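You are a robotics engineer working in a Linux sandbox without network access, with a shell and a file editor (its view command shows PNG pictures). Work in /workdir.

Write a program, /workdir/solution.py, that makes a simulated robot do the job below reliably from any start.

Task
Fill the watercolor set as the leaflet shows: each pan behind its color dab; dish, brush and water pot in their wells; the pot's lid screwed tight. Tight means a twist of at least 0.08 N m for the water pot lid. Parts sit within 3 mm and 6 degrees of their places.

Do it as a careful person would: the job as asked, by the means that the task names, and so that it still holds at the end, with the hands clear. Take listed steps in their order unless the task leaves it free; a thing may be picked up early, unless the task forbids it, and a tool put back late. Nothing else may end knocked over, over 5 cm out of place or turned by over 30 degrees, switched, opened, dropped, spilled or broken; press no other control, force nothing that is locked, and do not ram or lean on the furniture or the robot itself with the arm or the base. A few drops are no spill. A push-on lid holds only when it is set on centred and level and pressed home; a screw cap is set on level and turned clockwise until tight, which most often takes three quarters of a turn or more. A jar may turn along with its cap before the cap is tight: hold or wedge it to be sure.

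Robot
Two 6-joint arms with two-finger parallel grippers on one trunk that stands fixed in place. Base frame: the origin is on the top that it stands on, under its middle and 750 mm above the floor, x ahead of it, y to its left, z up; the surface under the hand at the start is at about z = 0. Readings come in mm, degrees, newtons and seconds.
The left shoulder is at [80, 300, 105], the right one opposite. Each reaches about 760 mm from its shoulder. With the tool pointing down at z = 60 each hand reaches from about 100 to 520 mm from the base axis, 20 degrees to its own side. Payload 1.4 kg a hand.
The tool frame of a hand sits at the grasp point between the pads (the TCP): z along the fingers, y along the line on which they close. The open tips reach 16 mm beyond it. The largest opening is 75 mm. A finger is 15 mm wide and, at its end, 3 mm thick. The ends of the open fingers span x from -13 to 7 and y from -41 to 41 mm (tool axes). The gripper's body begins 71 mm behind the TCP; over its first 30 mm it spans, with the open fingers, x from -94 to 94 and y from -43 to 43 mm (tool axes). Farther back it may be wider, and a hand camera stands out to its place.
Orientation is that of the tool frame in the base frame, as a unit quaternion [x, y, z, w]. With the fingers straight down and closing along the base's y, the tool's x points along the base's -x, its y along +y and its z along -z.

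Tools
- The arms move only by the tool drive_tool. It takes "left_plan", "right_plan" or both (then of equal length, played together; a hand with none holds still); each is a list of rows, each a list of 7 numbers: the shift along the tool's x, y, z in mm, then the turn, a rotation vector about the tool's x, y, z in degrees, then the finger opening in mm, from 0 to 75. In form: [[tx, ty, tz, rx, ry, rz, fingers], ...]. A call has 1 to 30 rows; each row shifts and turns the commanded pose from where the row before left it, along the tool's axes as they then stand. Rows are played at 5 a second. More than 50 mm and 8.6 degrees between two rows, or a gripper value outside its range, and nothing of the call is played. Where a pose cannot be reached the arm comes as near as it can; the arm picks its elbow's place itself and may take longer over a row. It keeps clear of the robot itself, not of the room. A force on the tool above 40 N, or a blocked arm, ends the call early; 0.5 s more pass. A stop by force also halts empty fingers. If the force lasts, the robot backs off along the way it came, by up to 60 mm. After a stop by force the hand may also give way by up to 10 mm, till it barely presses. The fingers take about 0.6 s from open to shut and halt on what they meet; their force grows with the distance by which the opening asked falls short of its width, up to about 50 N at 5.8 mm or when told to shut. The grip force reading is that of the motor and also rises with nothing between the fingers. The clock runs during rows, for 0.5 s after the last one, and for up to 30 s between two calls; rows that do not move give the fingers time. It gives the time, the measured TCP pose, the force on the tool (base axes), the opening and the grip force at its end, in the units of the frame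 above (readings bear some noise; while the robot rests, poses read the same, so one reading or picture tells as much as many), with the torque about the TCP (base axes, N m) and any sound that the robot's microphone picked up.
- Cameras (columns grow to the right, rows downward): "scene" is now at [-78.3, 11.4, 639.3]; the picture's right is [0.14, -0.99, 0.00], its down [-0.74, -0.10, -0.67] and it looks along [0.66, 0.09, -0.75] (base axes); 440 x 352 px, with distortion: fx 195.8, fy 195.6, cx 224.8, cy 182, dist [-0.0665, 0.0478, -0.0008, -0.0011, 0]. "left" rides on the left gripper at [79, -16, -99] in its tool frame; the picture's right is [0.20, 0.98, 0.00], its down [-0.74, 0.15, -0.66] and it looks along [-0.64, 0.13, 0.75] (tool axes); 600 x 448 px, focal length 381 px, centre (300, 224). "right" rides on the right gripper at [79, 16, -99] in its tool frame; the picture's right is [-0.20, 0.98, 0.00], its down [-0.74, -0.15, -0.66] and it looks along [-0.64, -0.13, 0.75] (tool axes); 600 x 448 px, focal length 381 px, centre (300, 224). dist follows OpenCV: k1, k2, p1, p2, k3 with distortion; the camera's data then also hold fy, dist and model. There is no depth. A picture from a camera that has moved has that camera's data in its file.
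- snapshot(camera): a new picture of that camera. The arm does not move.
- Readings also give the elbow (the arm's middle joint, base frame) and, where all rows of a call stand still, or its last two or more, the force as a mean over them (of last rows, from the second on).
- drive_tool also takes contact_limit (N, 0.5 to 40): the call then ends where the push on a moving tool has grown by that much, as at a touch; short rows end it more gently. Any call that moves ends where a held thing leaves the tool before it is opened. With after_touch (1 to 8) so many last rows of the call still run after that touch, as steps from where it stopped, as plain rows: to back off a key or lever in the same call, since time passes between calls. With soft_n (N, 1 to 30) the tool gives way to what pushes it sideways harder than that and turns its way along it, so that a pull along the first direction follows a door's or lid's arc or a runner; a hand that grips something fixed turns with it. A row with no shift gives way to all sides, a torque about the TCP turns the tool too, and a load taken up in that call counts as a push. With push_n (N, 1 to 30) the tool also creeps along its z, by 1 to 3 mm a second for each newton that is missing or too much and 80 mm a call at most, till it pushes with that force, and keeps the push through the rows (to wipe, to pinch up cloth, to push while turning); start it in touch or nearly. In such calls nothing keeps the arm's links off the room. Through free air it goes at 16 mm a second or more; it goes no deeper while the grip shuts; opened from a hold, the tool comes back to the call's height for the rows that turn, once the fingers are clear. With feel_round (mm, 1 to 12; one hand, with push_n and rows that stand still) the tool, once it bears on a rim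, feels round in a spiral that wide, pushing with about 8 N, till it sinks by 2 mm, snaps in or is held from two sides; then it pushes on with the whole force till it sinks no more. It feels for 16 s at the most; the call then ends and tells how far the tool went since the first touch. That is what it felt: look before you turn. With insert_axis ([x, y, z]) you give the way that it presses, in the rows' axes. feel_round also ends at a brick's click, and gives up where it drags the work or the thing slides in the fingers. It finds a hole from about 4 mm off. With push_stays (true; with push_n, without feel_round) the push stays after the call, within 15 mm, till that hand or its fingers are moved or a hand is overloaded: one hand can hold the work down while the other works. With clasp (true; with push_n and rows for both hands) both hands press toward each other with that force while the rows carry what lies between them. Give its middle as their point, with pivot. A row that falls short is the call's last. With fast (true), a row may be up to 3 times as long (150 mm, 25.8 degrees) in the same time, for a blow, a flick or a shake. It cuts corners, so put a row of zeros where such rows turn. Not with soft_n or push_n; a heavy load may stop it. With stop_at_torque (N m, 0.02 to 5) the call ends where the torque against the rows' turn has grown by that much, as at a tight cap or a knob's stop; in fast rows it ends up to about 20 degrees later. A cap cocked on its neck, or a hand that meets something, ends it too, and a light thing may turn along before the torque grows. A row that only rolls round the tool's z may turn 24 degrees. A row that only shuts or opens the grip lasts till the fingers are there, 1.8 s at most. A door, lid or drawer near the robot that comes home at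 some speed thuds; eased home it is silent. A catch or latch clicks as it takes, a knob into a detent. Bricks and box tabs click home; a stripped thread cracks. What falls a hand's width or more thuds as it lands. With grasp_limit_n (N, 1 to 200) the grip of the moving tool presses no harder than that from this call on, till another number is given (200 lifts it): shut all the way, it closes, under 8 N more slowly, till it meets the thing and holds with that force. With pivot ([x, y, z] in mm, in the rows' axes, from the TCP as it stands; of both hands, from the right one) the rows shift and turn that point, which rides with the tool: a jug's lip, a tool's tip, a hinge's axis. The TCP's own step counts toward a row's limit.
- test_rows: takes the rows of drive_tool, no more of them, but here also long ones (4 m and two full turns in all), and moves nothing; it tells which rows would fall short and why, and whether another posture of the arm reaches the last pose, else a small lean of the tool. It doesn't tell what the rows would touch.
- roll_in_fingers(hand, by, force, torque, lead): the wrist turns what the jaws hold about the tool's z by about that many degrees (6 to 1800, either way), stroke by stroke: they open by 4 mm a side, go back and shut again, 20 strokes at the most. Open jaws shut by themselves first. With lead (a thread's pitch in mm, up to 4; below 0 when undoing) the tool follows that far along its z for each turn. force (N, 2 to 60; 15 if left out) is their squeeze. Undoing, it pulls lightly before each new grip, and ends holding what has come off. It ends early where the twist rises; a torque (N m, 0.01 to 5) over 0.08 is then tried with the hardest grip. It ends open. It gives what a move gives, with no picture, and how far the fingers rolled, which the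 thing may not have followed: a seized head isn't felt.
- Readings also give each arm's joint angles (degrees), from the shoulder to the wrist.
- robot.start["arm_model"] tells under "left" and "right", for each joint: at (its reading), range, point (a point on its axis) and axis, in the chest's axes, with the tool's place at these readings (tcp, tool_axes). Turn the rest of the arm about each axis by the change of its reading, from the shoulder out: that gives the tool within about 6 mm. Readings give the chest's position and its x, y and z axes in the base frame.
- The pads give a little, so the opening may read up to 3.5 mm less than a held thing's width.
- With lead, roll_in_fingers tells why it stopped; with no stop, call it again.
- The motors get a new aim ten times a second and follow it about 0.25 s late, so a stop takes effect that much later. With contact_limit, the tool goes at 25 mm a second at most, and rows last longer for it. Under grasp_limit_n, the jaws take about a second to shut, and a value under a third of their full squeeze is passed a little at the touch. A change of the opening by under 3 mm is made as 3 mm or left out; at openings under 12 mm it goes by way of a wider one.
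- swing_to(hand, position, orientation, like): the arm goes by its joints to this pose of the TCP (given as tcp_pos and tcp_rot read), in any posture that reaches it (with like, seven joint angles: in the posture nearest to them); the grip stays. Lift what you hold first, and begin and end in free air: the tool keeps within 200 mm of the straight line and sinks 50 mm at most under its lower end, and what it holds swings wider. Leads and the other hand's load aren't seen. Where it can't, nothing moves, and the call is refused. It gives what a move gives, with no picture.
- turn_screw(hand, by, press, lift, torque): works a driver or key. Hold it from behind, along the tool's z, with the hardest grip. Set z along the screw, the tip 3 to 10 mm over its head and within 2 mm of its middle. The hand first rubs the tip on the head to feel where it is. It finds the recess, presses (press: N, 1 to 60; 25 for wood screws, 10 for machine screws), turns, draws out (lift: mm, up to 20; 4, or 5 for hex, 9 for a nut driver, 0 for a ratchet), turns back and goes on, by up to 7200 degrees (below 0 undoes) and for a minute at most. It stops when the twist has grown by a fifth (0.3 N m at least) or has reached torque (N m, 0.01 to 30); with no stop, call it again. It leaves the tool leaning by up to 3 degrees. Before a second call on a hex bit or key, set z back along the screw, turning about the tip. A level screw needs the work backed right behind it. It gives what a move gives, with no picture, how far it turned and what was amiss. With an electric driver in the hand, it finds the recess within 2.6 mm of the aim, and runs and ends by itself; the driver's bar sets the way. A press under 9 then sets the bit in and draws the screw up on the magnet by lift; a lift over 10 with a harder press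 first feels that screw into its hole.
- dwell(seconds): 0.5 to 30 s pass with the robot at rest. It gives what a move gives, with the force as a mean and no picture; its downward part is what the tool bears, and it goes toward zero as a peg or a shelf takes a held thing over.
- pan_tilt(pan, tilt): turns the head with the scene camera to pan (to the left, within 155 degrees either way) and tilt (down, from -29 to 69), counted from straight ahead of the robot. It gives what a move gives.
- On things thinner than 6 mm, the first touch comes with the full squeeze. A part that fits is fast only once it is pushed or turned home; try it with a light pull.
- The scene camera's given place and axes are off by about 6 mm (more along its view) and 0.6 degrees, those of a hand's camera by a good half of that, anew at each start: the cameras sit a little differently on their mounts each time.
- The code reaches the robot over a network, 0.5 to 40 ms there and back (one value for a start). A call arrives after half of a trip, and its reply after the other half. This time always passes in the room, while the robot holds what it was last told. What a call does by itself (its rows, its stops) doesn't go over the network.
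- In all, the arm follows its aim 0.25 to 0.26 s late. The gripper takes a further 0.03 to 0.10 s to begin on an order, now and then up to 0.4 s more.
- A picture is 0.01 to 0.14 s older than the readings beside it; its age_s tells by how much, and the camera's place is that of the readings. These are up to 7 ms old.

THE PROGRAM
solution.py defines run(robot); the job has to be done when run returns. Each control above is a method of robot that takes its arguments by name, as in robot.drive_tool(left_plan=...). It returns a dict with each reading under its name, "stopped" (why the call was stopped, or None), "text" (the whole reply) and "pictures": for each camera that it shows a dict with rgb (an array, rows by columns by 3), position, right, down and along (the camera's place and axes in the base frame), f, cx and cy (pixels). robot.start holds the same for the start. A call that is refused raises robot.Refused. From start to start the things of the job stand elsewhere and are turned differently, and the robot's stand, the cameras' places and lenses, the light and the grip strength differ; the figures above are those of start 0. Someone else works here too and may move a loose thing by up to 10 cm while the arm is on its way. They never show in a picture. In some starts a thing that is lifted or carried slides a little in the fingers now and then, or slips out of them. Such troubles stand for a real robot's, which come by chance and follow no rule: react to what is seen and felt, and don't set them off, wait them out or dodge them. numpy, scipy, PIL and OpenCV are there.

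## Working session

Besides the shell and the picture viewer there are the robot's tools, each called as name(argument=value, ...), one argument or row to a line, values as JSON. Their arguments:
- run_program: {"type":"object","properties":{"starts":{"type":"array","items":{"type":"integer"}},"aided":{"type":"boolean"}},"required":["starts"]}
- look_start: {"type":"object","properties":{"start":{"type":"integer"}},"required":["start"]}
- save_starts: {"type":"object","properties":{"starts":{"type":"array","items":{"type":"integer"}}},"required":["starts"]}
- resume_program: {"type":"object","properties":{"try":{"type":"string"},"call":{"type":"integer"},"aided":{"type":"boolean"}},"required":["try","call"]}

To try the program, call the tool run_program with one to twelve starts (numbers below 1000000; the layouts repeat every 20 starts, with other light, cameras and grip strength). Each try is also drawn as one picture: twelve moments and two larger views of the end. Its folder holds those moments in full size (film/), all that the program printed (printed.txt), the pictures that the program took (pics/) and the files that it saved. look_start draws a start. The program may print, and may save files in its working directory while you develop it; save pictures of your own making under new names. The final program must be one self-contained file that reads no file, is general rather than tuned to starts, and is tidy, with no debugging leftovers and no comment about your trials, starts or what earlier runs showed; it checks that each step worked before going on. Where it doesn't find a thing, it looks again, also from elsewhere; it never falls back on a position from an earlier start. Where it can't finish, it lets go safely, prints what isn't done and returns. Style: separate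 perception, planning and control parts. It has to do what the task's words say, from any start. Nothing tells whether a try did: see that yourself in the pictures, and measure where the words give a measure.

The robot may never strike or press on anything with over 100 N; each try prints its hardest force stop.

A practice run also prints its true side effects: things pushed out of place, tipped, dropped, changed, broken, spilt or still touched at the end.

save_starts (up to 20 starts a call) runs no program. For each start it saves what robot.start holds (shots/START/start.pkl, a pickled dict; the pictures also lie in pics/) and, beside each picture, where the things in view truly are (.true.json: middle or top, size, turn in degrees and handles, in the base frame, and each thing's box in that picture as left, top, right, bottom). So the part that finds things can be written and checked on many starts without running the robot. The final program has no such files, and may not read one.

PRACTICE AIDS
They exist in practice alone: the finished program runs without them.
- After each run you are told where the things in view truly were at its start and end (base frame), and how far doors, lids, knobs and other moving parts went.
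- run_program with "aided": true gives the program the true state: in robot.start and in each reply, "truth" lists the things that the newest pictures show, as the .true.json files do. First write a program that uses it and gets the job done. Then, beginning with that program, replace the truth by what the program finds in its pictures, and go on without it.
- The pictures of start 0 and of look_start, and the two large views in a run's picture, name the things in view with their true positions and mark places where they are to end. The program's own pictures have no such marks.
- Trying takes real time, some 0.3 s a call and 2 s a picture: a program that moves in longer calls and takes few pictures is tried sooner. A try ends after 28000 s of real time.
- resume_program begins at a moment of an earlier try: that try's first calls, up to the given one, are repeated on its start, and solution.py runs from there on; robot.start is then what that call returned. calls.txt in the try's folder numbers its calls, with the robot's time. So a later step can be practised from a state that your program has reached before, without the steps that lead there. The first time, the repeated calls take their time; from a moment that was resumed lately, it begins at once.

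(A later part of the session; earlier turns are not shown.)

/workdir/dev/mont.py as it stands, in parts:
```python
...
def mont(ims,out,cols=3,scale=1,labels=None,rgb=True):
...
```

```bash
cd /workdir; ls; ls src dev runs v; cat src/build.py; cat src/p0_head.py
```

```text
dev
pics
runs
shots
solution.py
src
start0
v
dev:
V.pkl
V2.pkl
__pycache__
ba.py
ba2.py
base.py
ef.py
f1.py
f2.py
g1.py
g2.py
ke.py
ke2.py
ke2f.py
ke3.py
ke4.py
kin.py
mont.py
sol.py
t_kin.py

runs:
002_start1
003_start0
004_start0
004_start13
004_start15
005_start9
006_start0

src:
build.py
p0_head.py
p1_edges.py
p2_kin.py

v:
a.png
a0.png
a1.png
b.png
c.png
import glob,sys
src=''.join(open(f).read() for f in sorted(glob.glob('/workdir/src/p*.py')))
open('/workdir/dev/sol.py','w').write(src.rstrip()+'\n')
if 'final' in sys.argv: open('/workdir/solution.py','w').write(src.rstrip()+'\n')
"""Fill the watercolor set: pans, brush, dish, water pot and the pot's lid.

All work is done in the *set frame*: its origin lies on the table under the middle of the wooden
holder, x points away from the robot, y to the left and z up. Lengths are in mm, angles in degrees.
The arms' readings are several degrees off, so each hand camera picture of the holder or the board
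also calibrates its arm.
"""
import itertools
from dataclasses import dataclass, field
from typing import NamedTuple

import cv2
import numpy as np
from scipy.ndimage import gaussian_filter1d
from scipy.spatial import ConvexHull
from scipy.spatial.transform import Rotation

# ======================================================================================
# Dimensions of the set and of the hand
# ======================================================================================

BOARD_MIDDLE, BOARD_HALF, BOARD_TOP, BOARD_RIM = np.array([20.0, 0.0]), np.array([135.0, 440.0]), 12.0, 5.0
HOLDER_HALF, HOLDER_TOP = np.array([70.0, 135.0]), 30.0
PAN_WELLS = [(x, 112.0 - 29.0 * k) for x in (46.0, -6.0) for k in range(6)]  # in the leaflet's order
PAN_WELL_HALF = (16.33, 11.33)
DAB_OFFSET, DAB_HALF = -22.5, (4.0, 9.8)
BRUSH_WELL, BRUSH_WELL_HALF = (-51.9, 40.0), (4.35, 71.5)
DISH_WELL, DISH_WELL_RADIUS = (-29.9, -94.1), 26.4
POT_WELL, POT_WELL_HALF = (38.1, -98.1), (18.33, 18.33)
PAN_WELL_DEPTH, BRUSH_WELL_DEPTH, DISH_WELL_DEPTH, POT_WELL_DEPTH = 7.0, 6.0, 4.0, 14.0

FULL_OPENING = 75.0
# A finger's outline as its camera sees it (tool axes; y counts outward from the jaw's face).
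FINGER_OUTLINE = np.array([[6.03, 22.35, -48.0], [5.74, 7.61, -12.24], [5.68, 2.69, 15.58],
                           [4.39, 0.25, 16.03], [-7.62, -0.35, 13.05], [-68.0, 3.08, -55.0]])
# A finger's cross-sections: z, far x, inner y, outer y.
FINGER_SECTIONS = [(16.0, -6.5, 0.0, 2.7), (-12.0, -30.0, 1.0, 7.6), (-50.0, -64.0, 3.0, 23.0),
                   (-66.0, -76.0, 3.5, 25.0)]
FINGER_NEAR_X = 6.0


# ======================================================================================
# Geometry
# ======================================================================================

X_AXIS, Y_AXIS, UP = np.eye(3)


def turn(vector):
    """Rotation matrix of a rotation vector in degrees."""
    return cv2.Rodrigues(np.radians(np.asarray(vector, float)))[0]


def turn_vector(matrix):
    return np.degrees(Rotation.from_matrix(matrix).as_rotvec())


def pose(position=(0, 0, 0), rotation=None):
    result = np.eye(4)
    result[:3, 3] = position
    if rotation is not None:
        result[:3, :3] = rotation
    return result


def flat_pose(x, y, z, yaw=0.0):
    return pose((x, y, z), turn((0, 0, yaw)))


def inverse(frame):
    return np.linalg.inv(frame)


def place_points(frame, points):
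    return np.asarray(points, float) @ frame[:3, :3].T + frame[:3, 3]


def shifted(frame, shift):
    """The frame (or stack of frames) moved along the outer axes."""
    result = np.array(frame)
    result[..., :3, 3] += shift
    return result


def nudged(frame, twist):
    """The frame shifted by twist[:3] and turned about its own origin by twist[3:] (outer axes)."""
    return pose(frame[:3, 3] + twist[:3], turn(twist[3:]) @ frame[:3, :3])


def twist_between(start, end):
    """The twist for which nudged(start, twist) is end."""
    return np.r_[end[:3, 3] - start[:3, 3], turn_vector(end[:3, :3] @ start[:3, :3].T)]


def apart(first, second):
    """Distance and angle between two poses."""
    twist = twist_between(first, second)
    return np.linalg.norm(twist[:3]), np.linalg.norm(twist[3:])


def unit(vector):
    vector = np.asarray(vector, float)
    return vector / np.maximum(np.linalg.norm(vector, axis=-1, keepdims=True), 1e-9)


def angle_between(first, second):
    return np.degrees(np.arccos(np.clip(unit(first) @ unit(second), -1, 1)))


def pointing_down(yaw, pitch=0.0, roll=0.0):
    """Tool rotation with the fingers down, the camera looking toward yaw, the fingers pitched that way."""
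    return turn((0, 0, yaw)) @ turn((0, -pitch, 0)) @ turn((roll, 0, 0)) @ np.diag([-1.0, 1.0, -1.0])


def spread(*deviations):
    """Covariance of independent values with these standard deviations."""
    return np.diag(np.square(np.concatenate([np.atleast_1d(d) for d in deviations]).astype(float)))


def box_corners(half, bottom, top):
    return np.array(list(itertools.product((-half[0], half[0]), (-half[1], half[1]), (bottom, top))), float)


def cylinder_corners(radius, bottom, top):
    angles = np.radians(np.arange(0, 360, 22.5))
    return np.array([(radius * np.cos(a), radius * np.sin(a), z) for a in angles for z in (bottom, top)])


def finger_pieces(gap):
    """Corners of the convex pieces of both fingers, in the tool frame."""
    pieces = []
    for side in (1, -1):
        rings = [[(x, side * (gap / 2 + y), z) for x in (FINGER_NEAR_X, far) for y in (inner, outer)]
                 for z, far, inner, outer in FINGER_SECTIONS]
        pieces += [np.array(lower + upper) for lower, upper in zip(rings, rings[1:])]
    return pieces


def ground_height(x, y):
    """Height of the table, the board or the holder at these places."""
    on_board = (np.abs(x - BOARD_MIDDLE[0]) < BOARD_HALF[0]) & (np.abs(y - BOARD_MIDDLE[1]) < BOARD_HALF[1])
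    on_holder = (np.abs(x) < HOLDER_HALF[0]) & (np.abs(y) < HOLDER_HALF[1])
    return np.where(on_holder, HOLDER_TOP, np.where(on_board, BOARD_TOP, 0.0))
```

```bash
cd /workdir; cat src/p1_edges.py; cat src/p2_kin.py
```

```text
# ======================================================================================
# Perception: pictures and edge fitting
# ======================================================================================

ANY_CHANGE = np.zeros(3)
BRIGHTER = unit([0.3, 0.59, 0.11])
WOODIER = unit([0.8, 0.5, 0.15])
WHITER = unit([0.45, 0.6, 0.66])


class Edges(NamedTuple):
    """Points on a model's edges, each with the edge's direction, a vector toward the edge's outer
    side and the color change expected toward that side."""
    points: np.ndarray
    along: np.ndarray
    outward: np.ndarray
    change: np.ndarray

    @staticmethod
    def join(pieces):
        return Edges(*(np.concatenate(column) for column in zip(*pieces)))

    def select(self, keep):
        return Edges(*(column[keep] for column in self))

    def placed(self, frame):
        rotation = frame[:3, :3].T
        return Edges(place_points(frame, self.points), self.along @ rotation, self.outward @ rotation, self.change)


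def line_edges(start, end, outward, change, count, span=(0.08, 0.92)):
    start, end = np.asarray(start, float), np.asarray(end, float)
    points = start + np.linspace(*span, count)[:, None] * (end - start)
    return Edges(points, *(np.tile(np.asarray(v, float), (count, 1)) for v in (unit(end - start), outward, change)))


def rectangle_edges(middle, half, z, change, spacing, corner=1.5):
    pieces = []
    for axis, side in itertools.product((0, 1), (1, -1)):
        outward, along = side * np.eye(3)[axis], np.eye(3)[1 - axis]
        centre, reach = np.r_[middle, z] + outward * half[axis], half[1 - axis] - corner
        count = max(2, int(2 * reach / spacing) + 1)
        pieces.append(line_edges(centre - along * reach, centre + along * reach, outward, change, count, (0, 1)))
    return Edges.join(pieces)


def ring_edges(middle, radius, z, change, count):
    angles = np.linspace(0, 2 * np.pi, count, endpoint=False)
    outward = np.c_[np.cos(angles), np.sin(angles), np.zeros(count)]
    return Edges(np.r_[middle, z] + radius * outward, np.cross(UP, outward), outward, np.tile(change, (count, 1)))


def box_silhouette(half, bottom, top, eye, change, spacing):
    """The edges that bound an upright box as it is seen from eye."""
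    middle, half = np.array([0, 0, (bottom + top) / 2]), np.r_[half, (top - bottom) / 2]
    pieces = []
    for (i, j, k), a, b in itertools.product(((0, 1, 2), (0, 2, 1), (1, 2, 0)), (1, -1), (1, -1)):
        if (a * (eye - middle)[i] > half[i]) != (b * (eye - middle)[j] > half[j]):
            outward = a * np.eye(3)[i] + b * np.eye(3)[j]
            centre, along = middle + outward * half, np.eye(3)[k] * half[k]
            count = max(2, int(2 * half[k] / spacing))
            pieces.append(line_edges(centre - along, centre + along, outward, change, count, (0.12, 0.88)))
    return Edges.join(pieces)


def cone_sides(radii, heights, eye, change, count):
    """The two lines that bound a cylinder or a slim cone as it is seen from eye."""
    offset = np.arccos(np.clip(radii[0] / max(np.hypot(*eye[:2]), 1e-6), -1, 1))
    pieces = []
    for angle in np.arctan2(eye[1], eye[0]) + np.array([offset, -offset]):
        outward = np.array([np.cos(angle), np.sin(angle), 0])
        start, end = (outward * r + UP * z for r, z in zip(radii, heights))
        pieces.append(line_edges(start, end, outward, change, count))
    return Edges.join(pieces)


def cylinder_silhouette(radius, bottom, top, eye, change, count):
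    pieces = [cone_sides((radius, radius), (bottom, top), eye, change, 2)]
    for z, side in ((top, 1), (bottom, -1)):
        ring = ring_edges((0, 0), radius, z, change, count)
        wall_seen = ring.outward @ eye > radius
        ring = ring._replace(outward=ring.outward + side * UP)
        pieces.append(ring.select(wall_seen != (side * (eye[2] - z) > 0)))
    return Edges.join(pieces)


class Solid:
    """A convex body that hides what lies behind it."""

    def __init__(self, corners, margin):
        planes = np.unique(ConvexHull(corners).equations.round(6), axis=0)
        self.normals, self.offsets = planes[:, :3], planes[:, 3] - margin

    def hides(self, points, eye):
        start, rate = self.normals @ eye + self.offsets, (points - eye) @ self.normals.T
        crossing = -start / np.where(np.abs(rate) < 1e-9, 1e-9, rate)
        enters = np.where(rate < 0, crossing, 0).max(axis=1)
        leaves = np.where(rate >= 0, crossing, 1).min(axis=1)
        return enters < leaves


def sample(image, pixels):
    """The image's values at these pixels (an array whose last axis holds column and row)."""
    grid = pixels.reshape(len(pixels), -1, 2).astype(np.float32)
    values = [cv2.remap(image, grid[i:i + 30000], None, cv2.INTER_LINEAR, borderMode=cv2.BORDER_REPLICATE)
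              for i in range(0, len(grid), 30000)]
    return np.concatenate(values).reshape(*pixels.shape[:-1], -1)


class Picture:
    """A hand camera's picture with the camera's pose and the bodies that block its view."""
    BODY_ROW = 385  # the gripper's body fills the rows from here on

    def __init__(self, data, camera):
        self.rgb = data["rgb"].astype(np.float32)
        self.size = np.array(self.rgb.shape[1::-1])
        self.focal, self.centre = data["f"], np.array([data["cx"] - 0.5, data["cy"] - 1.0])
        self.camera = camera
        self.blockers = []
        self._slopes = None

    @property
    def eye(self):
        return self.camera[:3, 3]

    def project(self, points):
        local = (points - self.eye) @ self.camera[:3, :3]
        depth = np.maximum(local[..., 2:], 1.0)
        return local[..., :2] / depth * self.focal + self.centre

    def on_plane(self, pixels, height):
        """Where the rays through these pixels meet the level plane at this height."""
        pixels = np.asarray(pixels, float)
        rays = np.concatenate([(pixels - self.centre) / self.focal, np.ones(pixels.shape[:-1] + (1,))], axis=-1)
        rays = rays @ self.camera[:3, :3].T
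        return self.eye + rays * (height - self.eye[2]) / np.minimum(rays[..., 2:], -1e-3)

    def within(self, pixels, border=4):
        return ((pixels >= border) & (pixels <= (self.size[0] - 1 - border, self.BODY_ROW))).all(axis=-1)

    def shows(self, points, border=4):
        shown = self.within(self.project(points), border) & ((points - self.eye) @ self.camera[:3, 2] > 20)
        for solid in self.blockers:
            shown[shown] = ~solid.hides(points[shown], self.eye)
        return shown

    def trace(self, edges):
        """Pixels of the edge points, and the edges' normals in the picture."""
        pixels = self.project(edges.points)
        normals = unit(self.project(edges.points + 0.2 * edges.along) - pixels)[:, ::-1] * (1, -1)
        outward = self.project(edges.points + 0.2 * edges.outward) - pixels
        return pixels, normals * np.where((normals * outward).sum(axis=1, keepdims=True) < 0, -1, 1)

    def crossings(self, pixels, normals, change, reach):
        """Offsets and strengths of the three best edges that cross each normal within reach."""
        steps = np.arange(-reach - 2, reach + 2.01, 0.5)
        sideways = (normals[:, ::-1] * (1, -1))[:, None, None] * np.arange(-1.5, 2)[:, None]
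        profile = sample(self.rgb, (pixels[:, None] + normals[:, None] * steps[:, None])[:, :, None] + sideways)
        strength = edge_strength(2 * gaussian_filter1d(profile.mean(axis=2), 1.3, axis=1, order=1), change)
        before, here, after = strength[:, :-2], strength[:, 1:-1], strength[:, 2:]
        peaks = np.where((here > before) & (here >= after) & (np.abs(steps[1:-1]) <= reach), here, 0)
        offsets = steps[1:-1] + 0.25 * (before - after) / np.minimum(before - 2 * here + after, -1e-6)
        best = np.argsort(-peaks, axis=1)[:, :3]
        return np.take_along_axis(offsets, best, 1), np.take_along_axis(peaks, best, 1)

    def match(self, pixels, normals, change):
        """How well blurred edges bear out each of many placements; pixels is points x placements x 2."""
        if self._slopes is None:
            smooth = cv2.GaussianBlur(self.rgb, (0, 0), 2.0)
            self._slopes = [cv2.Sobel(smooth, -1, *order, scale=0.125) for order in ((1, 0), (0, 1))]
        slope = sum(sample(self._slopes[k], pixels) * normals[:, None, k:k + 1] for k in (0, 1))
        strength = edge_strength(slope, change)
        return (strength / (np.abs(strength) + 5) * self.within(pixels)).sum(axis=0)

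    def best_shift(self, edges, radius, step):
        """The shift in the picture that lays these edges best on those seen, and its score."""
        pixels, normals = self.trace(edges)
        offsets = np.arange(-(radius // step), radius // step + 1) * float(step)
        shifts = np.array(list(itertools.product(offsets, offsets)))
        scores = self.match(pixels[:, None] + shifts, normals, edges.change)
        return shifts[scores.argmax()], scores.max()

    def color_at(self, points):
        """Median color over those of the points that the picture shows, or None if they are too few."""
        shown = self.shows(points)
        if shown.sum() < min(12, 0.5 * len(points)):
            return None
        return np.median(sample(self.rgb, self.project(points[shown])), axis=0)


def edge_strength(slope, change):
    """Color slopes (points x places x 3) measured along the expected change, or by size if none is."""
    directed = np.einsum("npc,nc->np", slope, change.astype(slope.dtype))
    return np.where(change.any(axis=1)[:, None], directed, np.linalg.norm(slope, axis=2))


class Fit(NamedTuple):
    pose: np.ndarray
    information: np.ndarray  # what the pictures alone tell about a twist of the pose
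    support: float           # share of the visible edge points that lie on an edge
    count: int               # how many edge points were visible


def fit_edges(views, start, covariance, reaches=(8, 4, 2), expected=None):
    """Moves a model from start until its edges lie on those in the pictures.

    views holds pairs of a picture and a function that gives the model's edges as seen from a point
    of the model's frame. covariance tells how far the pose may lie from expected (or start).
    """
    current, expected = start, start if expected is None else expected
    prior = np.linalg.inv(covariance)
    for reach in reaches:
        found = []
        for picture, model in views:
            edges = model(place_points(inverse(current), picture.eye))
            edges = edges.select(picture.shows(place_points(current, edges.points)))
            if len(edges.points):
                pixels, normals = picture.trace(edges.placed(current))
                offsets, strengths = picture.crossings(pixels, normals, edges.change, reach)
                places = (pixels * normals).sum(axis=1, keepdims=True) + offsets
                found.append((picture, edges.points, normals, places, np.clip((strengths - 2) / 10, 0, 1)))
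        if not found:
            return Fit(start, np.zeros((6, 6)), 0.0, 0)
        for scale in np.maximum(reach / np.linspace(2, 4, 4), 0.6):
            rates, misses, trust = map(np.concatenate, zip(*(edge_misses(current, scale, *f) for f in found)))
            weighted = rates.T * trust / (1 + (misses / scale) ** 2) ** 2 / (0.7 * scale) ** 2
            information = weighted @ rates
            pull = weighted @ misses + prior @ twist_between(current, expected)
            current = nudged(current, np.linalg.solve(information + prior, pull))
    support = np.mean(np.minimum(4 * trust, 1) * np.exp(-(misses / 1.1) ** 2))
    return Fit(current, information, float(support), len(misses))


def edge_misses(frame, scale, picture, points, normals, places, trust):
    """For each edge point: how its pixel follows a twist, and miss and trust of its likeliest crossing."""
    points = place_points(frame, points)
    misses = places - (picture.project(points) * normals).sum(axis=1, keepdims=True)
    choice = np.arange(len(points)), (trust / (1 + (misses / scale) ** 2) ** 2).argmax(axis=1)
    local = (points - picture.eye) @ picture.camera[:3, :3]
    depth = np.maximum(local[:, 2:], 1.0)
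    slope = np.c_[normals, -(normals * local[:, :2]).sum(axis=1, keepdims=True) / depth] * picture.focal / depth
    slope = slope @ picture.camera[:3, :3].T
    return np.c_[slope, np.radians(np.cross(points - frame[:3, 3], slope))], misses[choice], trust[choice]


# ======================================================================================
# Perception: where the hands truly are
# ======================================================================================

class Chain:
    """The nominal kinematics of one arm in the base frame: a yaw joint, three pitch joints, a
    sideways wrist joint and a roll joint."""

    def __init__(self, model, chest):
        used = [i for i, (low, high) in enumerate(model["range"]) if high > low]
        self.used = used
        self.home, self.limits = np.array(model["at"])[used], np.array(model["range"])[used]
        self.points, self.axes = np.array(model["point"])[used] + chest, unit(np.array(model["axis"])[used])
        tool_axes = Rotation.from_matrix(np.array(model["tool_axes"]).T).as_matrix()
        self.tool = pose(np.array(model["tcp"]) + chest, tool_axes)
        self.foot = self.points[0]

        self.straight = np.r_[0, self.home[1:4], 90, 0]
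        tool, points, axes = self.forward(self.straight)
        wrist = points[5] + axes[5] * ((points[4] - points[5]) @ axes[5])
        self.wrist_in_tool = place_points(inverse(tool), wrist)
        planar = [complex(p[0] - self.foot[0], p[2]) for p in (*points[1:4], wrist)]
        self.shoulder, self.links = planar[0], np.diff(planar)
        self.signs = np.sign([axes[0][2], axes[4] @ np.cross(tool[:3, 2], Y_AXIS), axes[5] @ tool[:3, 2]])

    def forward(self, joints):
        """The tool's pose, and a point on and the direction of each joint's axis."""
        moved, points, axes = np.eye(4), [], []
        for point, axis, angle in zip(self.points, self.axes, joints - self.home):
            points.append(place_points(moved, point))
            axes.append(moved[:3, :3] @ axis)
            rotation = turn(axis * angle)
            moved = moved @ pose(point - rotation @ point, rotation)
        return moved @ self.tool, np.array(points), np.array(axes)

    def solve(self, tools):
        """Joint angles for a stack of tool poses, and by how many degrees each keeps within reach."""
        wrist = tools[..., :3, :3] @ self.wrist_in_tool + tools[..., :3, 3]
        heading = np.arctan2(wrist[..., 1] - self.foot[1], wrist[..., 0] - self.foot[0])
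        ahead = np.stack([np.cos(heading), np.sin(heading), 0 * heading], axis=-1)
        aside = np.cross(UP, ahead)
        fingers = tools[..., :3, 2]
        last = np.angle((fingers * ahead).sum(-1) + 1j * fingers[..., 2])
        sideways = np.arcsin(np.clip((fingers * aside).sum(-1), -1, 1))
        level = unit(np.cross(aside, fingers))
        roll = np.arctan2(-(level * tools[..., :3, 1]).sum(-1), (level * tools[..., :3, 0]).sum(-1))

        radius = ((wrist - self.foot) * ahead).sum(-1)
        upper, fore, short = np.abs(self.links)
        span = radius + 1j * wrist[..., 2] - short * np.exp(1j * last) - self.shoulder
        length = np.clip(np.abs(span), 1.0, upper + fore - 0.01)
        first = np.angle(span) + np.arccos(np.clip((upper**2 + length**2 - fore**2) / (2 * upper * length), -1, 1))
        second = np.angle(span - upper * np.exp(1j * first))
        pitches = np.angle(self.links * np.exp(-1j * np.stack([first, second, last], axis=-1)))
        turns = np.stack([heading, sideways, roll], axis=-1) * self.signs
        joints = self.straight + np.degrees(np.concatenate(
            [turns[..., :1], np.diff(pitches, axis=-1, prepend=0), turns[..., 1:]], axis=-1))
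        room = np.minimum(joints - self.limits[:, 0], self.limits[:, 1] - joints).min(axis=-1)
        return joints, np.minimum.reduce([room, (upper + fore - np.abs(span) - 4) / 2, (radius - 110) / 4])


class Calibration:
    """A Kalman filter for the errors between an arm's readings and its hand's true pose."""
    BASE, OFFSET, SAG, TOOL, WANDER = slice(0, 6), slice(6, 12), slice(12, 18), slice(18, 24), slice(24, 30)
    WANDER_SPREAD = spread([0.5] * 3, [0.1] * 3)
    LINK_MASSES = (1.5, 1.0, 0.5, 0.4, 0.7)

    def __init__(self, chain, base):
        self.chain, self.base = chain, base
        self.state = np.zeros(30)
        self.state[self.SAG] = (0, 0.06, 0.22, 0.3, 0.6, 0)
        self.covariance = spread([14, 14, 4, 1, 1, 1.5], [0.5, 0.7, 1.2, 2.5, 1.5, 2.5],
                                 [0.01, 0.04, 0.2, 0.3, 0.5, 0.01], [0.7] * 3, [0.15] * 3, [0.5] * 3, [0.1] * 3)

    def _loads(self, tool, points, axes):
        """The torque of gravity about each joint, in N m."""
        middles = [(points[1] + points[2]) / 2, (points[2] + points[3]) / 2, points[4], points[5],
                   place_points(tool, (-30, 0, -110))]
        loads = np.zeros(6)
        for link, (middle, mass) in enumerate(zip(middles, self.LINK_MASSES), start=2):
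            loads[:link] += (axes[:link] * np.cross(middle - points[:link], (0, 0, -0.00981 * mass))).sum(axis=1)
        return loads

    def _foot_frame(self):
        foot = pose(self.chain.foot)
        return nudged(self.base @ foot, self.state[self.BASE]) @ inverse(foot)

    def _model(self, reading):
        joints = self.chain.solve(reading)[0]
        nominal, points, axes = self.chain.forward(joints)
        loads = self._loads(nominal, points, axes)
        bent, points, axes = self.chain.forward(joints + self.state[self.OFFSET] + self.state[self.SAG] * loads)
        base = self._foot_frame()
        tool = base @ bent @ inverse(nominal) @ reading @ nudged(np.eye(4), self.state[self.TOOL])
        return nudged(tool, self.state[self.WANDER]), place_points(base, points), axes @ base[:3, :3].T, loads

    def true_pose(self, reading):
        return self._model(reading)[0]

    def reading_for(self, tool):
        """What the arm reads when its tool truly has this pose."""
        reading = inverse(self._foot_frame()) @ tool
        for _ in range(4):
            reading = reading @ inverse(self.true_pose(reading)) @ tool
        return reading

    def rough_reading(self, near):
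        """Frames (left, right) for which left @ tool @ right is about the reading for poses like near."""
        twist = twist_between(inverse(self.base) @ near, self.reading_for(near))
        return shifted(inverse(self.base), twist[:3]), pose(rotation=turn(twist[3:] @ near[:3, :3]))

    def _rates(self, reading, point):
        """How a twist of the hand about this point follows from a change of the state."""
        tool, points, axes, loads = self._model(reading)

        def rigid(origin, directions):
            return np.block([[directions, np.radians(np.cross(directions.T, point - origin)).T],
                             [np.zeros((3, 3)), directions]])

        joints = np.vstack([np.radians(np.cross(axes, point - points)).T, axes.T])
        return np.hstack([rigid(points[0], np.eye(3)), joints, joints * loads,
                          rigid(tool[:3, 3], tool[:3, :3]), rigid(tool[:3, 3], np.eye(3))])

    def doubt(self, reading, point):
        """Covariance of the hand's pose, as a twist about this point."""
        rates = self._rates(reading, point)
        return rates @ self.covariance @ rates.T + spread([0.15] * 3, [0.04] * 3)

    def moved(self, distance):
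        """Lets the small errors that the model does not explain drift with the way travelled."""
        keep = np.ones(30)
        keep[self.WANDER] = np.exp(-distance / 80)
        self.state *= keep
        self.covariance *= np.outer(keep, keep)
        self.covariance[self.WANDER, self.WANDER] += (1 - keep[-1] ** 2) * self.WANDER_SPREAD

    def learn(self, reading, point, twist, information):
        """Takes in that the hand was found this twist (about point) away from its predicted pose."""
        rates = self._rates(reading, point)
        doubt = self.doubt(reading, point)
        measured = np.linalg.solve(information + 1e-6 * np.eye(6), (information + np.linalg.inv(doubt)) @ twist)
        weight = np.linalg.solve(np.eye(6) + information @ doubt, information)
        gain = self.covariance @ rates.T @ weight
        self.state += gain @ measured
        self.covariance -= gain @ rates @ self.covariance
        self.covariance = (self.covariance + self.covariance.T) / 2
```

View /workdir/start0/pics/000_scene.png

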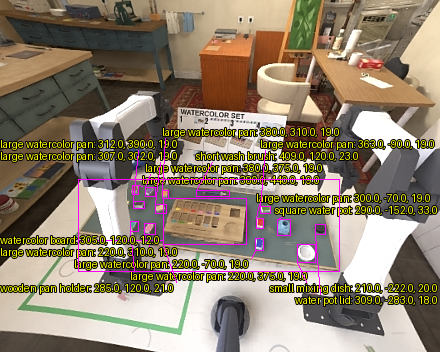

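```bash
cd /workdir; cat dev/base.py; cat dev/mont.py; cat dev/f2.py; python3 -c "
import json
t=json.load(open('shots/1/pics/000_scene.true.json'))
print(json.dumps(t)[:5000])"; ls shots/1/pics; ls runs/003_start0 runs/003_start0/pics
```

```text
import numpy as np, pickle, cv2
from kin import *
class Arm:
    def __init__(s,robot,hand):
        s.robot=robot; s.hand=hand; s.kin=Kin(robot.start,hand); s.take(robot.start)
        s.cp=s.p.copy(); s.cR=s.R.copy(); s.open=75
    def take(s,r):
        h=s.hand; s.r=r
        s.p=np.array(r[h+'_tcp_pos']); s.R=Rot.from_quat(r[h+'_tcp_rot']).as_matrix()
        s.q=np.array(r[h+'_joint angles'])[[0,1,3,4,5,6]]; s.F=np.array(r[h+'_wrist_force']); s.gap=r[h+'_finger_gap']
    def rows(s,p0,R0,p,R,op,step=40,astep=8):
        n=max(1,int(np.ceil(max(np.linalg.norm(p-p0)/step,np.linalg.norm(logr(R0.T@R))/astep))))
        w=logr(R0.T@R)/n; d=(p-p0)/n; out=[]; Rc=R0
        for i in range(n):
            out.append([*map(float,Rc.T@d),*map(float,w),float(op)]); Rc=Rc@rotv(w)
        return out
    def go(s,p,R,op=None,step=40,still=1,**kw):
        if op is not None: s.open=op
        p=np.array(p,float)
        rows=s.rows(s.cp,s.cR,p,R,s.open,step)+[[0,0,0,0,0,0,float(s.open)]]*still
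        for i in range(0,len(rows),30):
            r=s.robot.drive_tool(**{s.hand+'_plan':rows[i:i+30]},**kw)
        s.cp=p; s.cR=R; s.take(r)
        print(s.hand,'t',r['t'],'cmd',p.round(1),'err',(s.p-p).round(1),logr(s.R@R.T).round(1),'F',s.F,'gap',s.gap,r['stopped'],list(r.get('pictures',{})))
        return r
import sys,cv2,numpy as np
def mont(ims,out,cols=3,scale=1,labels=None,rgb=True):
    o=[]
    for i,im in enumerate(ims):
        im=cv2.resize(np.ascontiguousarray(im),None,fx=scale,fy=scale,interpolation=cv2.INTER_CUBIC if scale>1 else cv2.INTER_AREA)
        if im.ndim==2: im=np.dstack([im]*3)
        cv2.putText(im,str(labels[i] if labels else i),(4,18),0,0.6,(255,255,0),2); o.append(im)
    H=max(i.shape[0] for i in o);W=max(i.shape[1] for i in o)
    o=[np.pad(i,((0,H-i.shape[0]),(0,W-i.shape[1]),(0,0))) for i in o]
    while len(o)%cols: o.append(np.zeros_like(o[0]))
    m=np.vstack([np.hstack(o[i:i+cols]) for i in range(0,len(o),cols)])
    cv2.imwrite(out,m[:,:,::-1] if rgb else m)
from ba import *
F=380.5;C=(299.5,223.)
cams=[]
def add(pics,hand,Rt,pt):
    p,Rc=campose(pics[0][0]); sg=1 if hand=='left' else -1
    cams.append(dict(pics=[(q['rgb'].astype('f4'),g) for q,g in pics],hand=hand,R=Rt.T@Rc,p=Rt.T@(p-pt)))
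for run in ('004_start0','004_start13','004_start15'):
    D=pickle.load(open(f'../runs/{run}/log.pkl','rb'))
    for o,h in ((0,'left'),(42,'right')):
        L=D['log'][o:o+5]; add([(l['pic'],l['gap']) for l in L],h,L[0]['R'],L[0]['p'])
for s in range(20):
    d=pickle.load(open(f'../shots/{s}/start.pkl','rb'))
    for h in ('left','right'):
        if s not in (0,13,15): add([(d['pictures'][h],75.)],h,Rot.from_quat(d[h+'_tcp_rot']).as_matrix(),np.array(d[h+'_tcp_pos']))
for h in ('left','right'):
    S=[c for c in cams if c['hand']==h]; R0=Rot.from_matrix([c['R'] for c in S]).mean().as_matrix();p0=np.mean([c['p'] for c in S],0);print(h,p0,R0.round(4).tolist())
    for c in S: c['R0']=R0;c['p0']=np.array([79,-16.4 if h=='left' else 16.4,-99.2]);c['x']=np.zeros(6)
P=np.array([[6.2,20,-48],[6.2,7,-14],[6.2,2.5,14],[6.2,0,14.5],[-5,0,14.5],[-35,3.5,-55.]]);P0=P.copy()
NS=[10,12,2,4,16]; EX=[(.25,.92),(.08,.95),(.35,.65),(.25,.85),(.04,.6)]
def model(P,gap):
    X=[];T=[];S=[]
    for s in (1,-1):
        Q=P*[1,s,1]+[0,s*gap/2,0]
        for i,n in enumerate(NS):
            for t in np.linspace(*EX[i],n): X.append(Q[i]+t*(Q[i+1]-Q[i]));T.append(Q[i+1]-Q[i]);S.append((s,i))
    return np.array(X),np.array(T),np.array(S)
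def pr(X,c,x): return proj(X,c['p0']+x[:3],rotv(x[3:])@c['R0'],F,C)[0]
def setup(c,gap,P):
    X,T,S=model(P,gap);u=pr(X,c,c['x']);t=pr(X+T*.01,c,c['x'])-u;n=t[:,::-1]*[1,-1];n/=np.linalg.norm(n,axis=1)[:,None];n*=-S[:,:1]
    ok=(u[:,0]>4)&(u[:,0]<595)&(u[:,1]<385)&((S[:,1]<3)|(S[:,0]*(X[:,1]-c['p0'][1])>6))
    return X,u,n,ok,S
for c in cams:
    img,gap=c['pics'][0];X,u,n,ok,S=setup(c,gap,P)
    b=cv2.GaussianBlur(img@LUM.astype('f4'),(0,0),2.0);gx=cv2.Sobel(b,-1,1,0)/8;gy=cv2.Sobel(b,-1,0,1)/8
    best=(-1e9,)
    for dx in np.arange(-8,8.1,1):
      for dz in np.arange(-8,8.1,1):
        G=np.array([pr(X[ok],c,np.array([dx,dy,dz,0,0,0])) for dy in np.arange(-8,8.1,1)]); d=sample(gx,G)[...,0]*n[ok,0]+sample(gy,G)[...,0]*n[ok,1]; sc=np.clip(d,-10,10).sum(1)
        if sc.max()>best[0]: best=(sc.max(),dx,sc.argmax()-8.,dz)
    c['x'][:3]=best[1:]
for outer in range(10):
    reach=8 if outer<3 else 4 if outer<6 else 2.5; sg=reach/4
    nc=len(cams);N=18+6*nc;A=np.zeros((N,N));b=np.zeros(N);RS=[];SS=[]
    for j,c in enumerate(cams):
      for img,gap in c['pics']:
        X,u,n,ok,S=setup(c,gap,P);off,st=cands(img,u[ok],n[ok],reach,np.tile(LUM,(ok.sum(),1)));r=off[:,0];w=np.minimum(st[:,0]/15,1)*(st[:,0]>4)/(1+(r/sg)**2)**2/.3**2
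        J=np.zeros((ok.sum(),N))
        for i in range(18): J[:,i]=((pr(model(P+np.eye(18)[i].reshape(6,3)*.01,gap)[0],c,c['x'])-u)*n).sum(1)[ok]/.01
        for i in range(6): J[:,18+6*j+i]=((pr(X,c,c['x']+np.eye(6)[i]*.01)-u)*n).sum(1)[ok]/.01
        A+=(J*w[:,None]).T@J;b+=(J*w[:,None]).T@r;RS.append(r[w>1]);SS.append(S[ok][w>1])
    sd=np.r_[np.full(18,3.),np.tile([2.5,2.5,2.5,.35,.35,.35],nc)];sd[[2,17]]=.01;sd[15]=20;cur=np.r_[(P-P0).ravel(),np.concatenate([c['x'] for c in cams])]
    d=np.linalg.solve(A+np.diag(1/sd**2),b-cur/sd**2);P=P+d[:18].reshape(6,3)
    for j,c in enumerate(cams): c['x']=c['x']+d[18+6*j:24+6*j]
    RS=np.concatenate(RS);SS=np.concatenate(SS)
print(P,RS.std(),[(len(RS[SS[:,1]==i]),RS[SS[:,1]==i].mean().round(2),RS[SS[:,1]==i].std().round(2)) for i in range(5)])
XX=np.array([c['x'] for c in cams]);print(XX[:6],XX.mean(0),XX.std(0),[XX[[c['hand']==h for c in cams]].mean(0) for h in ('left','right')])
ims=[]
for c,k in ((cams[0],0),(cams[1],2),(cams[3],3),(cams[4],1),(cams[9],0),(cams[20],0)):
    im,gap=c['pics'][k];im=im.astype('u1');X,u,n,ok,S=setup(c,gap,P)
    for x,m in zip(u[ok],n[ok]): cv2.line(im,tuple(np.round(x).astype(int)),tuple(np.round(x+4*m).astype(int)),(0,255,0))
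    ims.append(im[120:])
mont(ims,'../v/a.png')
{"time_s": 0.0, "things": [{"name": "large watercolor pan", "centre": [380.0, 440.0, 19.0], "size": [22.0, 32.0, 14.0], "yaw": -68.0, "tilt": 0, "foot_top_z": [12.0, 26.0], "box": [138, 165, 143, 174]}, {"name": "large watercolor pan", "centre": [297.0, -80.0, 19.0], "size": [22.0, 32.0, 14.0], "yaw": -10.0, "tilt": 0, "foot_top_z": [12.0, 26.0], "box": [259, 198, 269, 206]}, {"name": "square water pot", "centre": [133.0, -145.0, 18.0], "size": [36.0, 36.0, 41.0], "yaw": 126.0, "tilt": 90, "foot_top_z": [0.0, 36.0], "box": [274, 239, 291, 256]}, {"name": "large watercolor pan", "centre": [220.0, 310.0, 19.0], "size": [22.0, 32.0, 14.0], "yaw": -99.0, "tilt": 0, "foot_top_z": [12.0, 26.0], "box": [151, 201, 162, 211]}, {"name": "large watercolor pan", "centre": [397.0, 367.0, 19.0], "size": [22.0, 32.0, 14.0], "yaw": 7.0, "tilt": 0, "foot_top_z": [12.0, 26.0], "box": [153, 165, 162, 171]}, {"name": "short wash brush", "centre": [409.0, 120.0, 23.0], "size": [140.0, 8.0, 8.0], "yaw": -90.0, "tilt": 11, "foot_top_z": [18.0, 28.0], "box": [199, 169, 232, 174]}, {"name": "large watercolor pan", "centre": [220.0, -70.0, 19.0], "size": [22.0, 32.0, 14.0], "yaw": -95.0, "tilt": 0, "foot_top_z": [12.0, 26.0], "box": [256, 215, 264, 226]}, {"name": "large watercolor pan", "centre": [220.0, 375.0, 19.0], "size": [22.0, 32.0, 14.0], "yaw": -94.0, "tilt": 0, "foot_top_z": [12.0, 26.0], "box": [139, 199, 145, 207]}, {"name": "large watercolor pan", "centre": [380.0, -70.0, 19.0], "size": [22.0, 32.0, 14.0], "yaw": -110.0, "tilt": 0, "foot_top_z": [12.0, 26.0], "box": [258, 179, 266, 189]}, {"name": "large watercolor pan", "centre": [300.0, 310.0, 19.0], "size": [22.0, 32.0, 14.0], "yaw": -110.0, "tilt": 0, "foot_top_z": [12.0, 26.0], "box":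 [158, 184, 168, 193]}, {"name": "small mixing dish", "centre": [174.0, -232.0, 20.0], "size": [52.0, 52.0, 15.0], "yaw": -69.0, "tilt": 0, "foot_top_z": [12.0, 27.0], "box": [299, 231, 316, 248]}, {"name": "large watercolor pan", "centre": [300.0, 375.0, 19.0], "size": [22.0, 32.0, 14.0], "yaw": -102.0, "tilt": 0, "foot_top_z": [12.0, 26.0], "box": [143, 182, 152, 191]}, {"name": "large watercolor pan", "centre": [380.0, 310.0, 19.0], "size": [22.0, 32.0, 14.0], "yaw": -76.0, "tilt": 0, "foot_top_z": [12.0, 26.0], "box": [167, 168, 173, 177]}, {"name": "water pot lid", "centre": [338.0, -310.0, 18.0], "size": [33.0, 33.0, 12.0], "yaw": -13.0, "tilt": 0, "foot_top_z": [12.0, 24.0], "box": [319, 196, 329, 205]}, {"name": "watercolor board", "centre": [305.0, 120.0, 12.0], "size": [880.0, 270.0, 23.0], "yaw": -90.0, "tilt": 0, "foot_top_z": [0.0, 23.0], "box": [88, 160, 334, 246]}, {"name": "wooden pan holder", "centre": [285.0, 120.0, 21.0], "size": [270.0, 140.0, 18.0], "yaw": -90.0, "tilt": 0, "foot_top_z": [12.0, 30.0], "box": [170, 178, 248, 221]}]}
000_left.json
000_left.png
000_left.true.json
000_right.json
000_right.png
000_right.true.json
000_scene.json
000_scene.png
000_scene.true.json
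runs/003_start0:
calls.txt
film
film.png
log.pkl
pics
printed.txt
solution.py

runs/003_start0/pics:
000_left.json
000_left.png
000_right.json
000_right.png
000_scene.json
000_scene.png
002_left.json
002_left.png
004_left.json
004_left.png
007_left.json
007_left.png
010_left.json
010_left.png
012_left.json
012_left.png
014_left.json
014_left.png
016_left.json
016_left.png
019_left.json
019_left.png
021_left.json
021_left.png
023_left.json
023_left.png
025_left.json
025_left.png
028_left.json
028_left.png
030_left.json
030_left.png
032_left.json
032_left.png
035_left.json
035_left.png
037_left.json
037_left.png
039_right.json
039_right.png
041_right.json
041_right.png
044_right.json
044_right.png
046_right.json
046_right.png
047_scene.json
047_scene.png
```

```bash
cd /workdir/dev; python3 -c "
import pickle,numpy as np
from mont import mont
L=pickle.load(open('../runs/003_start0/log.pkl','rb'))
print(len(L), L[0].keys() if isinstance(L[0],dict) else type(L[0]))
ims=[]
for l in L:
    for k,p in l['pictures'].items():
        if k!='scene': ims.append(p['rgb'][::-1,::-1])
mont(ims,'../v/a.png',cols=5,scale=0.6)
"; cat ../runs/003_start0/solution.py
```

```text
21 dict_keys(['stopped', 'text', 'taken', 'truth', 'pictures'])
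import sys; sys.path.insert(0,'/workdir/dev')
import os,time
from base import *
def run(robot):
    print(os.getcwd(), [m for m in dir(robot) if not m.startswith('_')])
    L=Arm(robot,'left'); R=Arm(robot,'right'); log=[]
    def snap(c):
        r=robot.snapshot(camera=c); log.append(r); return r
    r=L.go([330,200,140],tool_rot(0,0)); print(r['text'])
    r=snap('left'); print(r['text'])
    L.go([330,140,130],tool_rot(0,0)); snap('left')
    L.go([330,140,130],tool_rot(0,0)); 
    L.go([310,170,80],tool_rot(0,0)); snap('left')
    L.go([310,120,80],tool_rot(0,0)); snap('left')
    L.go([310,40,80],tool_rot(0,0)); snap('left')
    L.go([260,140,70],tool_rot(0,0)); snap('left')
    L.go([400,140,70],tool_rot(0,0)); snap('left')
    L.go([400,200,160],tool_rot(0,25)); snap('left')
    L.go([430,200,170],tool_rot(0,30)); snap('left')
    L.go([430,30,170],tool_rot(0,30)); snap('left')
    L.go([430,30,110],tool_rot(0,20)); snap('left')
    L.go([430,200,110],tool_rot(0,20)); snap('left')
    L.go([330,375,130],tool_rot(0,0)); snap('left')
    L.go([300,310,70],tool_rot(0,0),40); snap('left')
    L.go([300,310,70],tool_rot(0,0),22,still=4); snap('left')
    L.go([300,310,70],tool_rot(0,0),0,still=4); snap('left')
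    R.go([330,-200,130],tool_rot(0,0)); snap('right')
    R.go([290,-150,90],tool_rot(0,0)); snap('right')
    R.go([210,-220,70],tool_rot(0,0)); snap('right')
    R.go([309,-283,60],tool_rot(0,0)); snap('right')
    snap('scene')
    pickle.dump(log,open('log.pkl','wb'))
```

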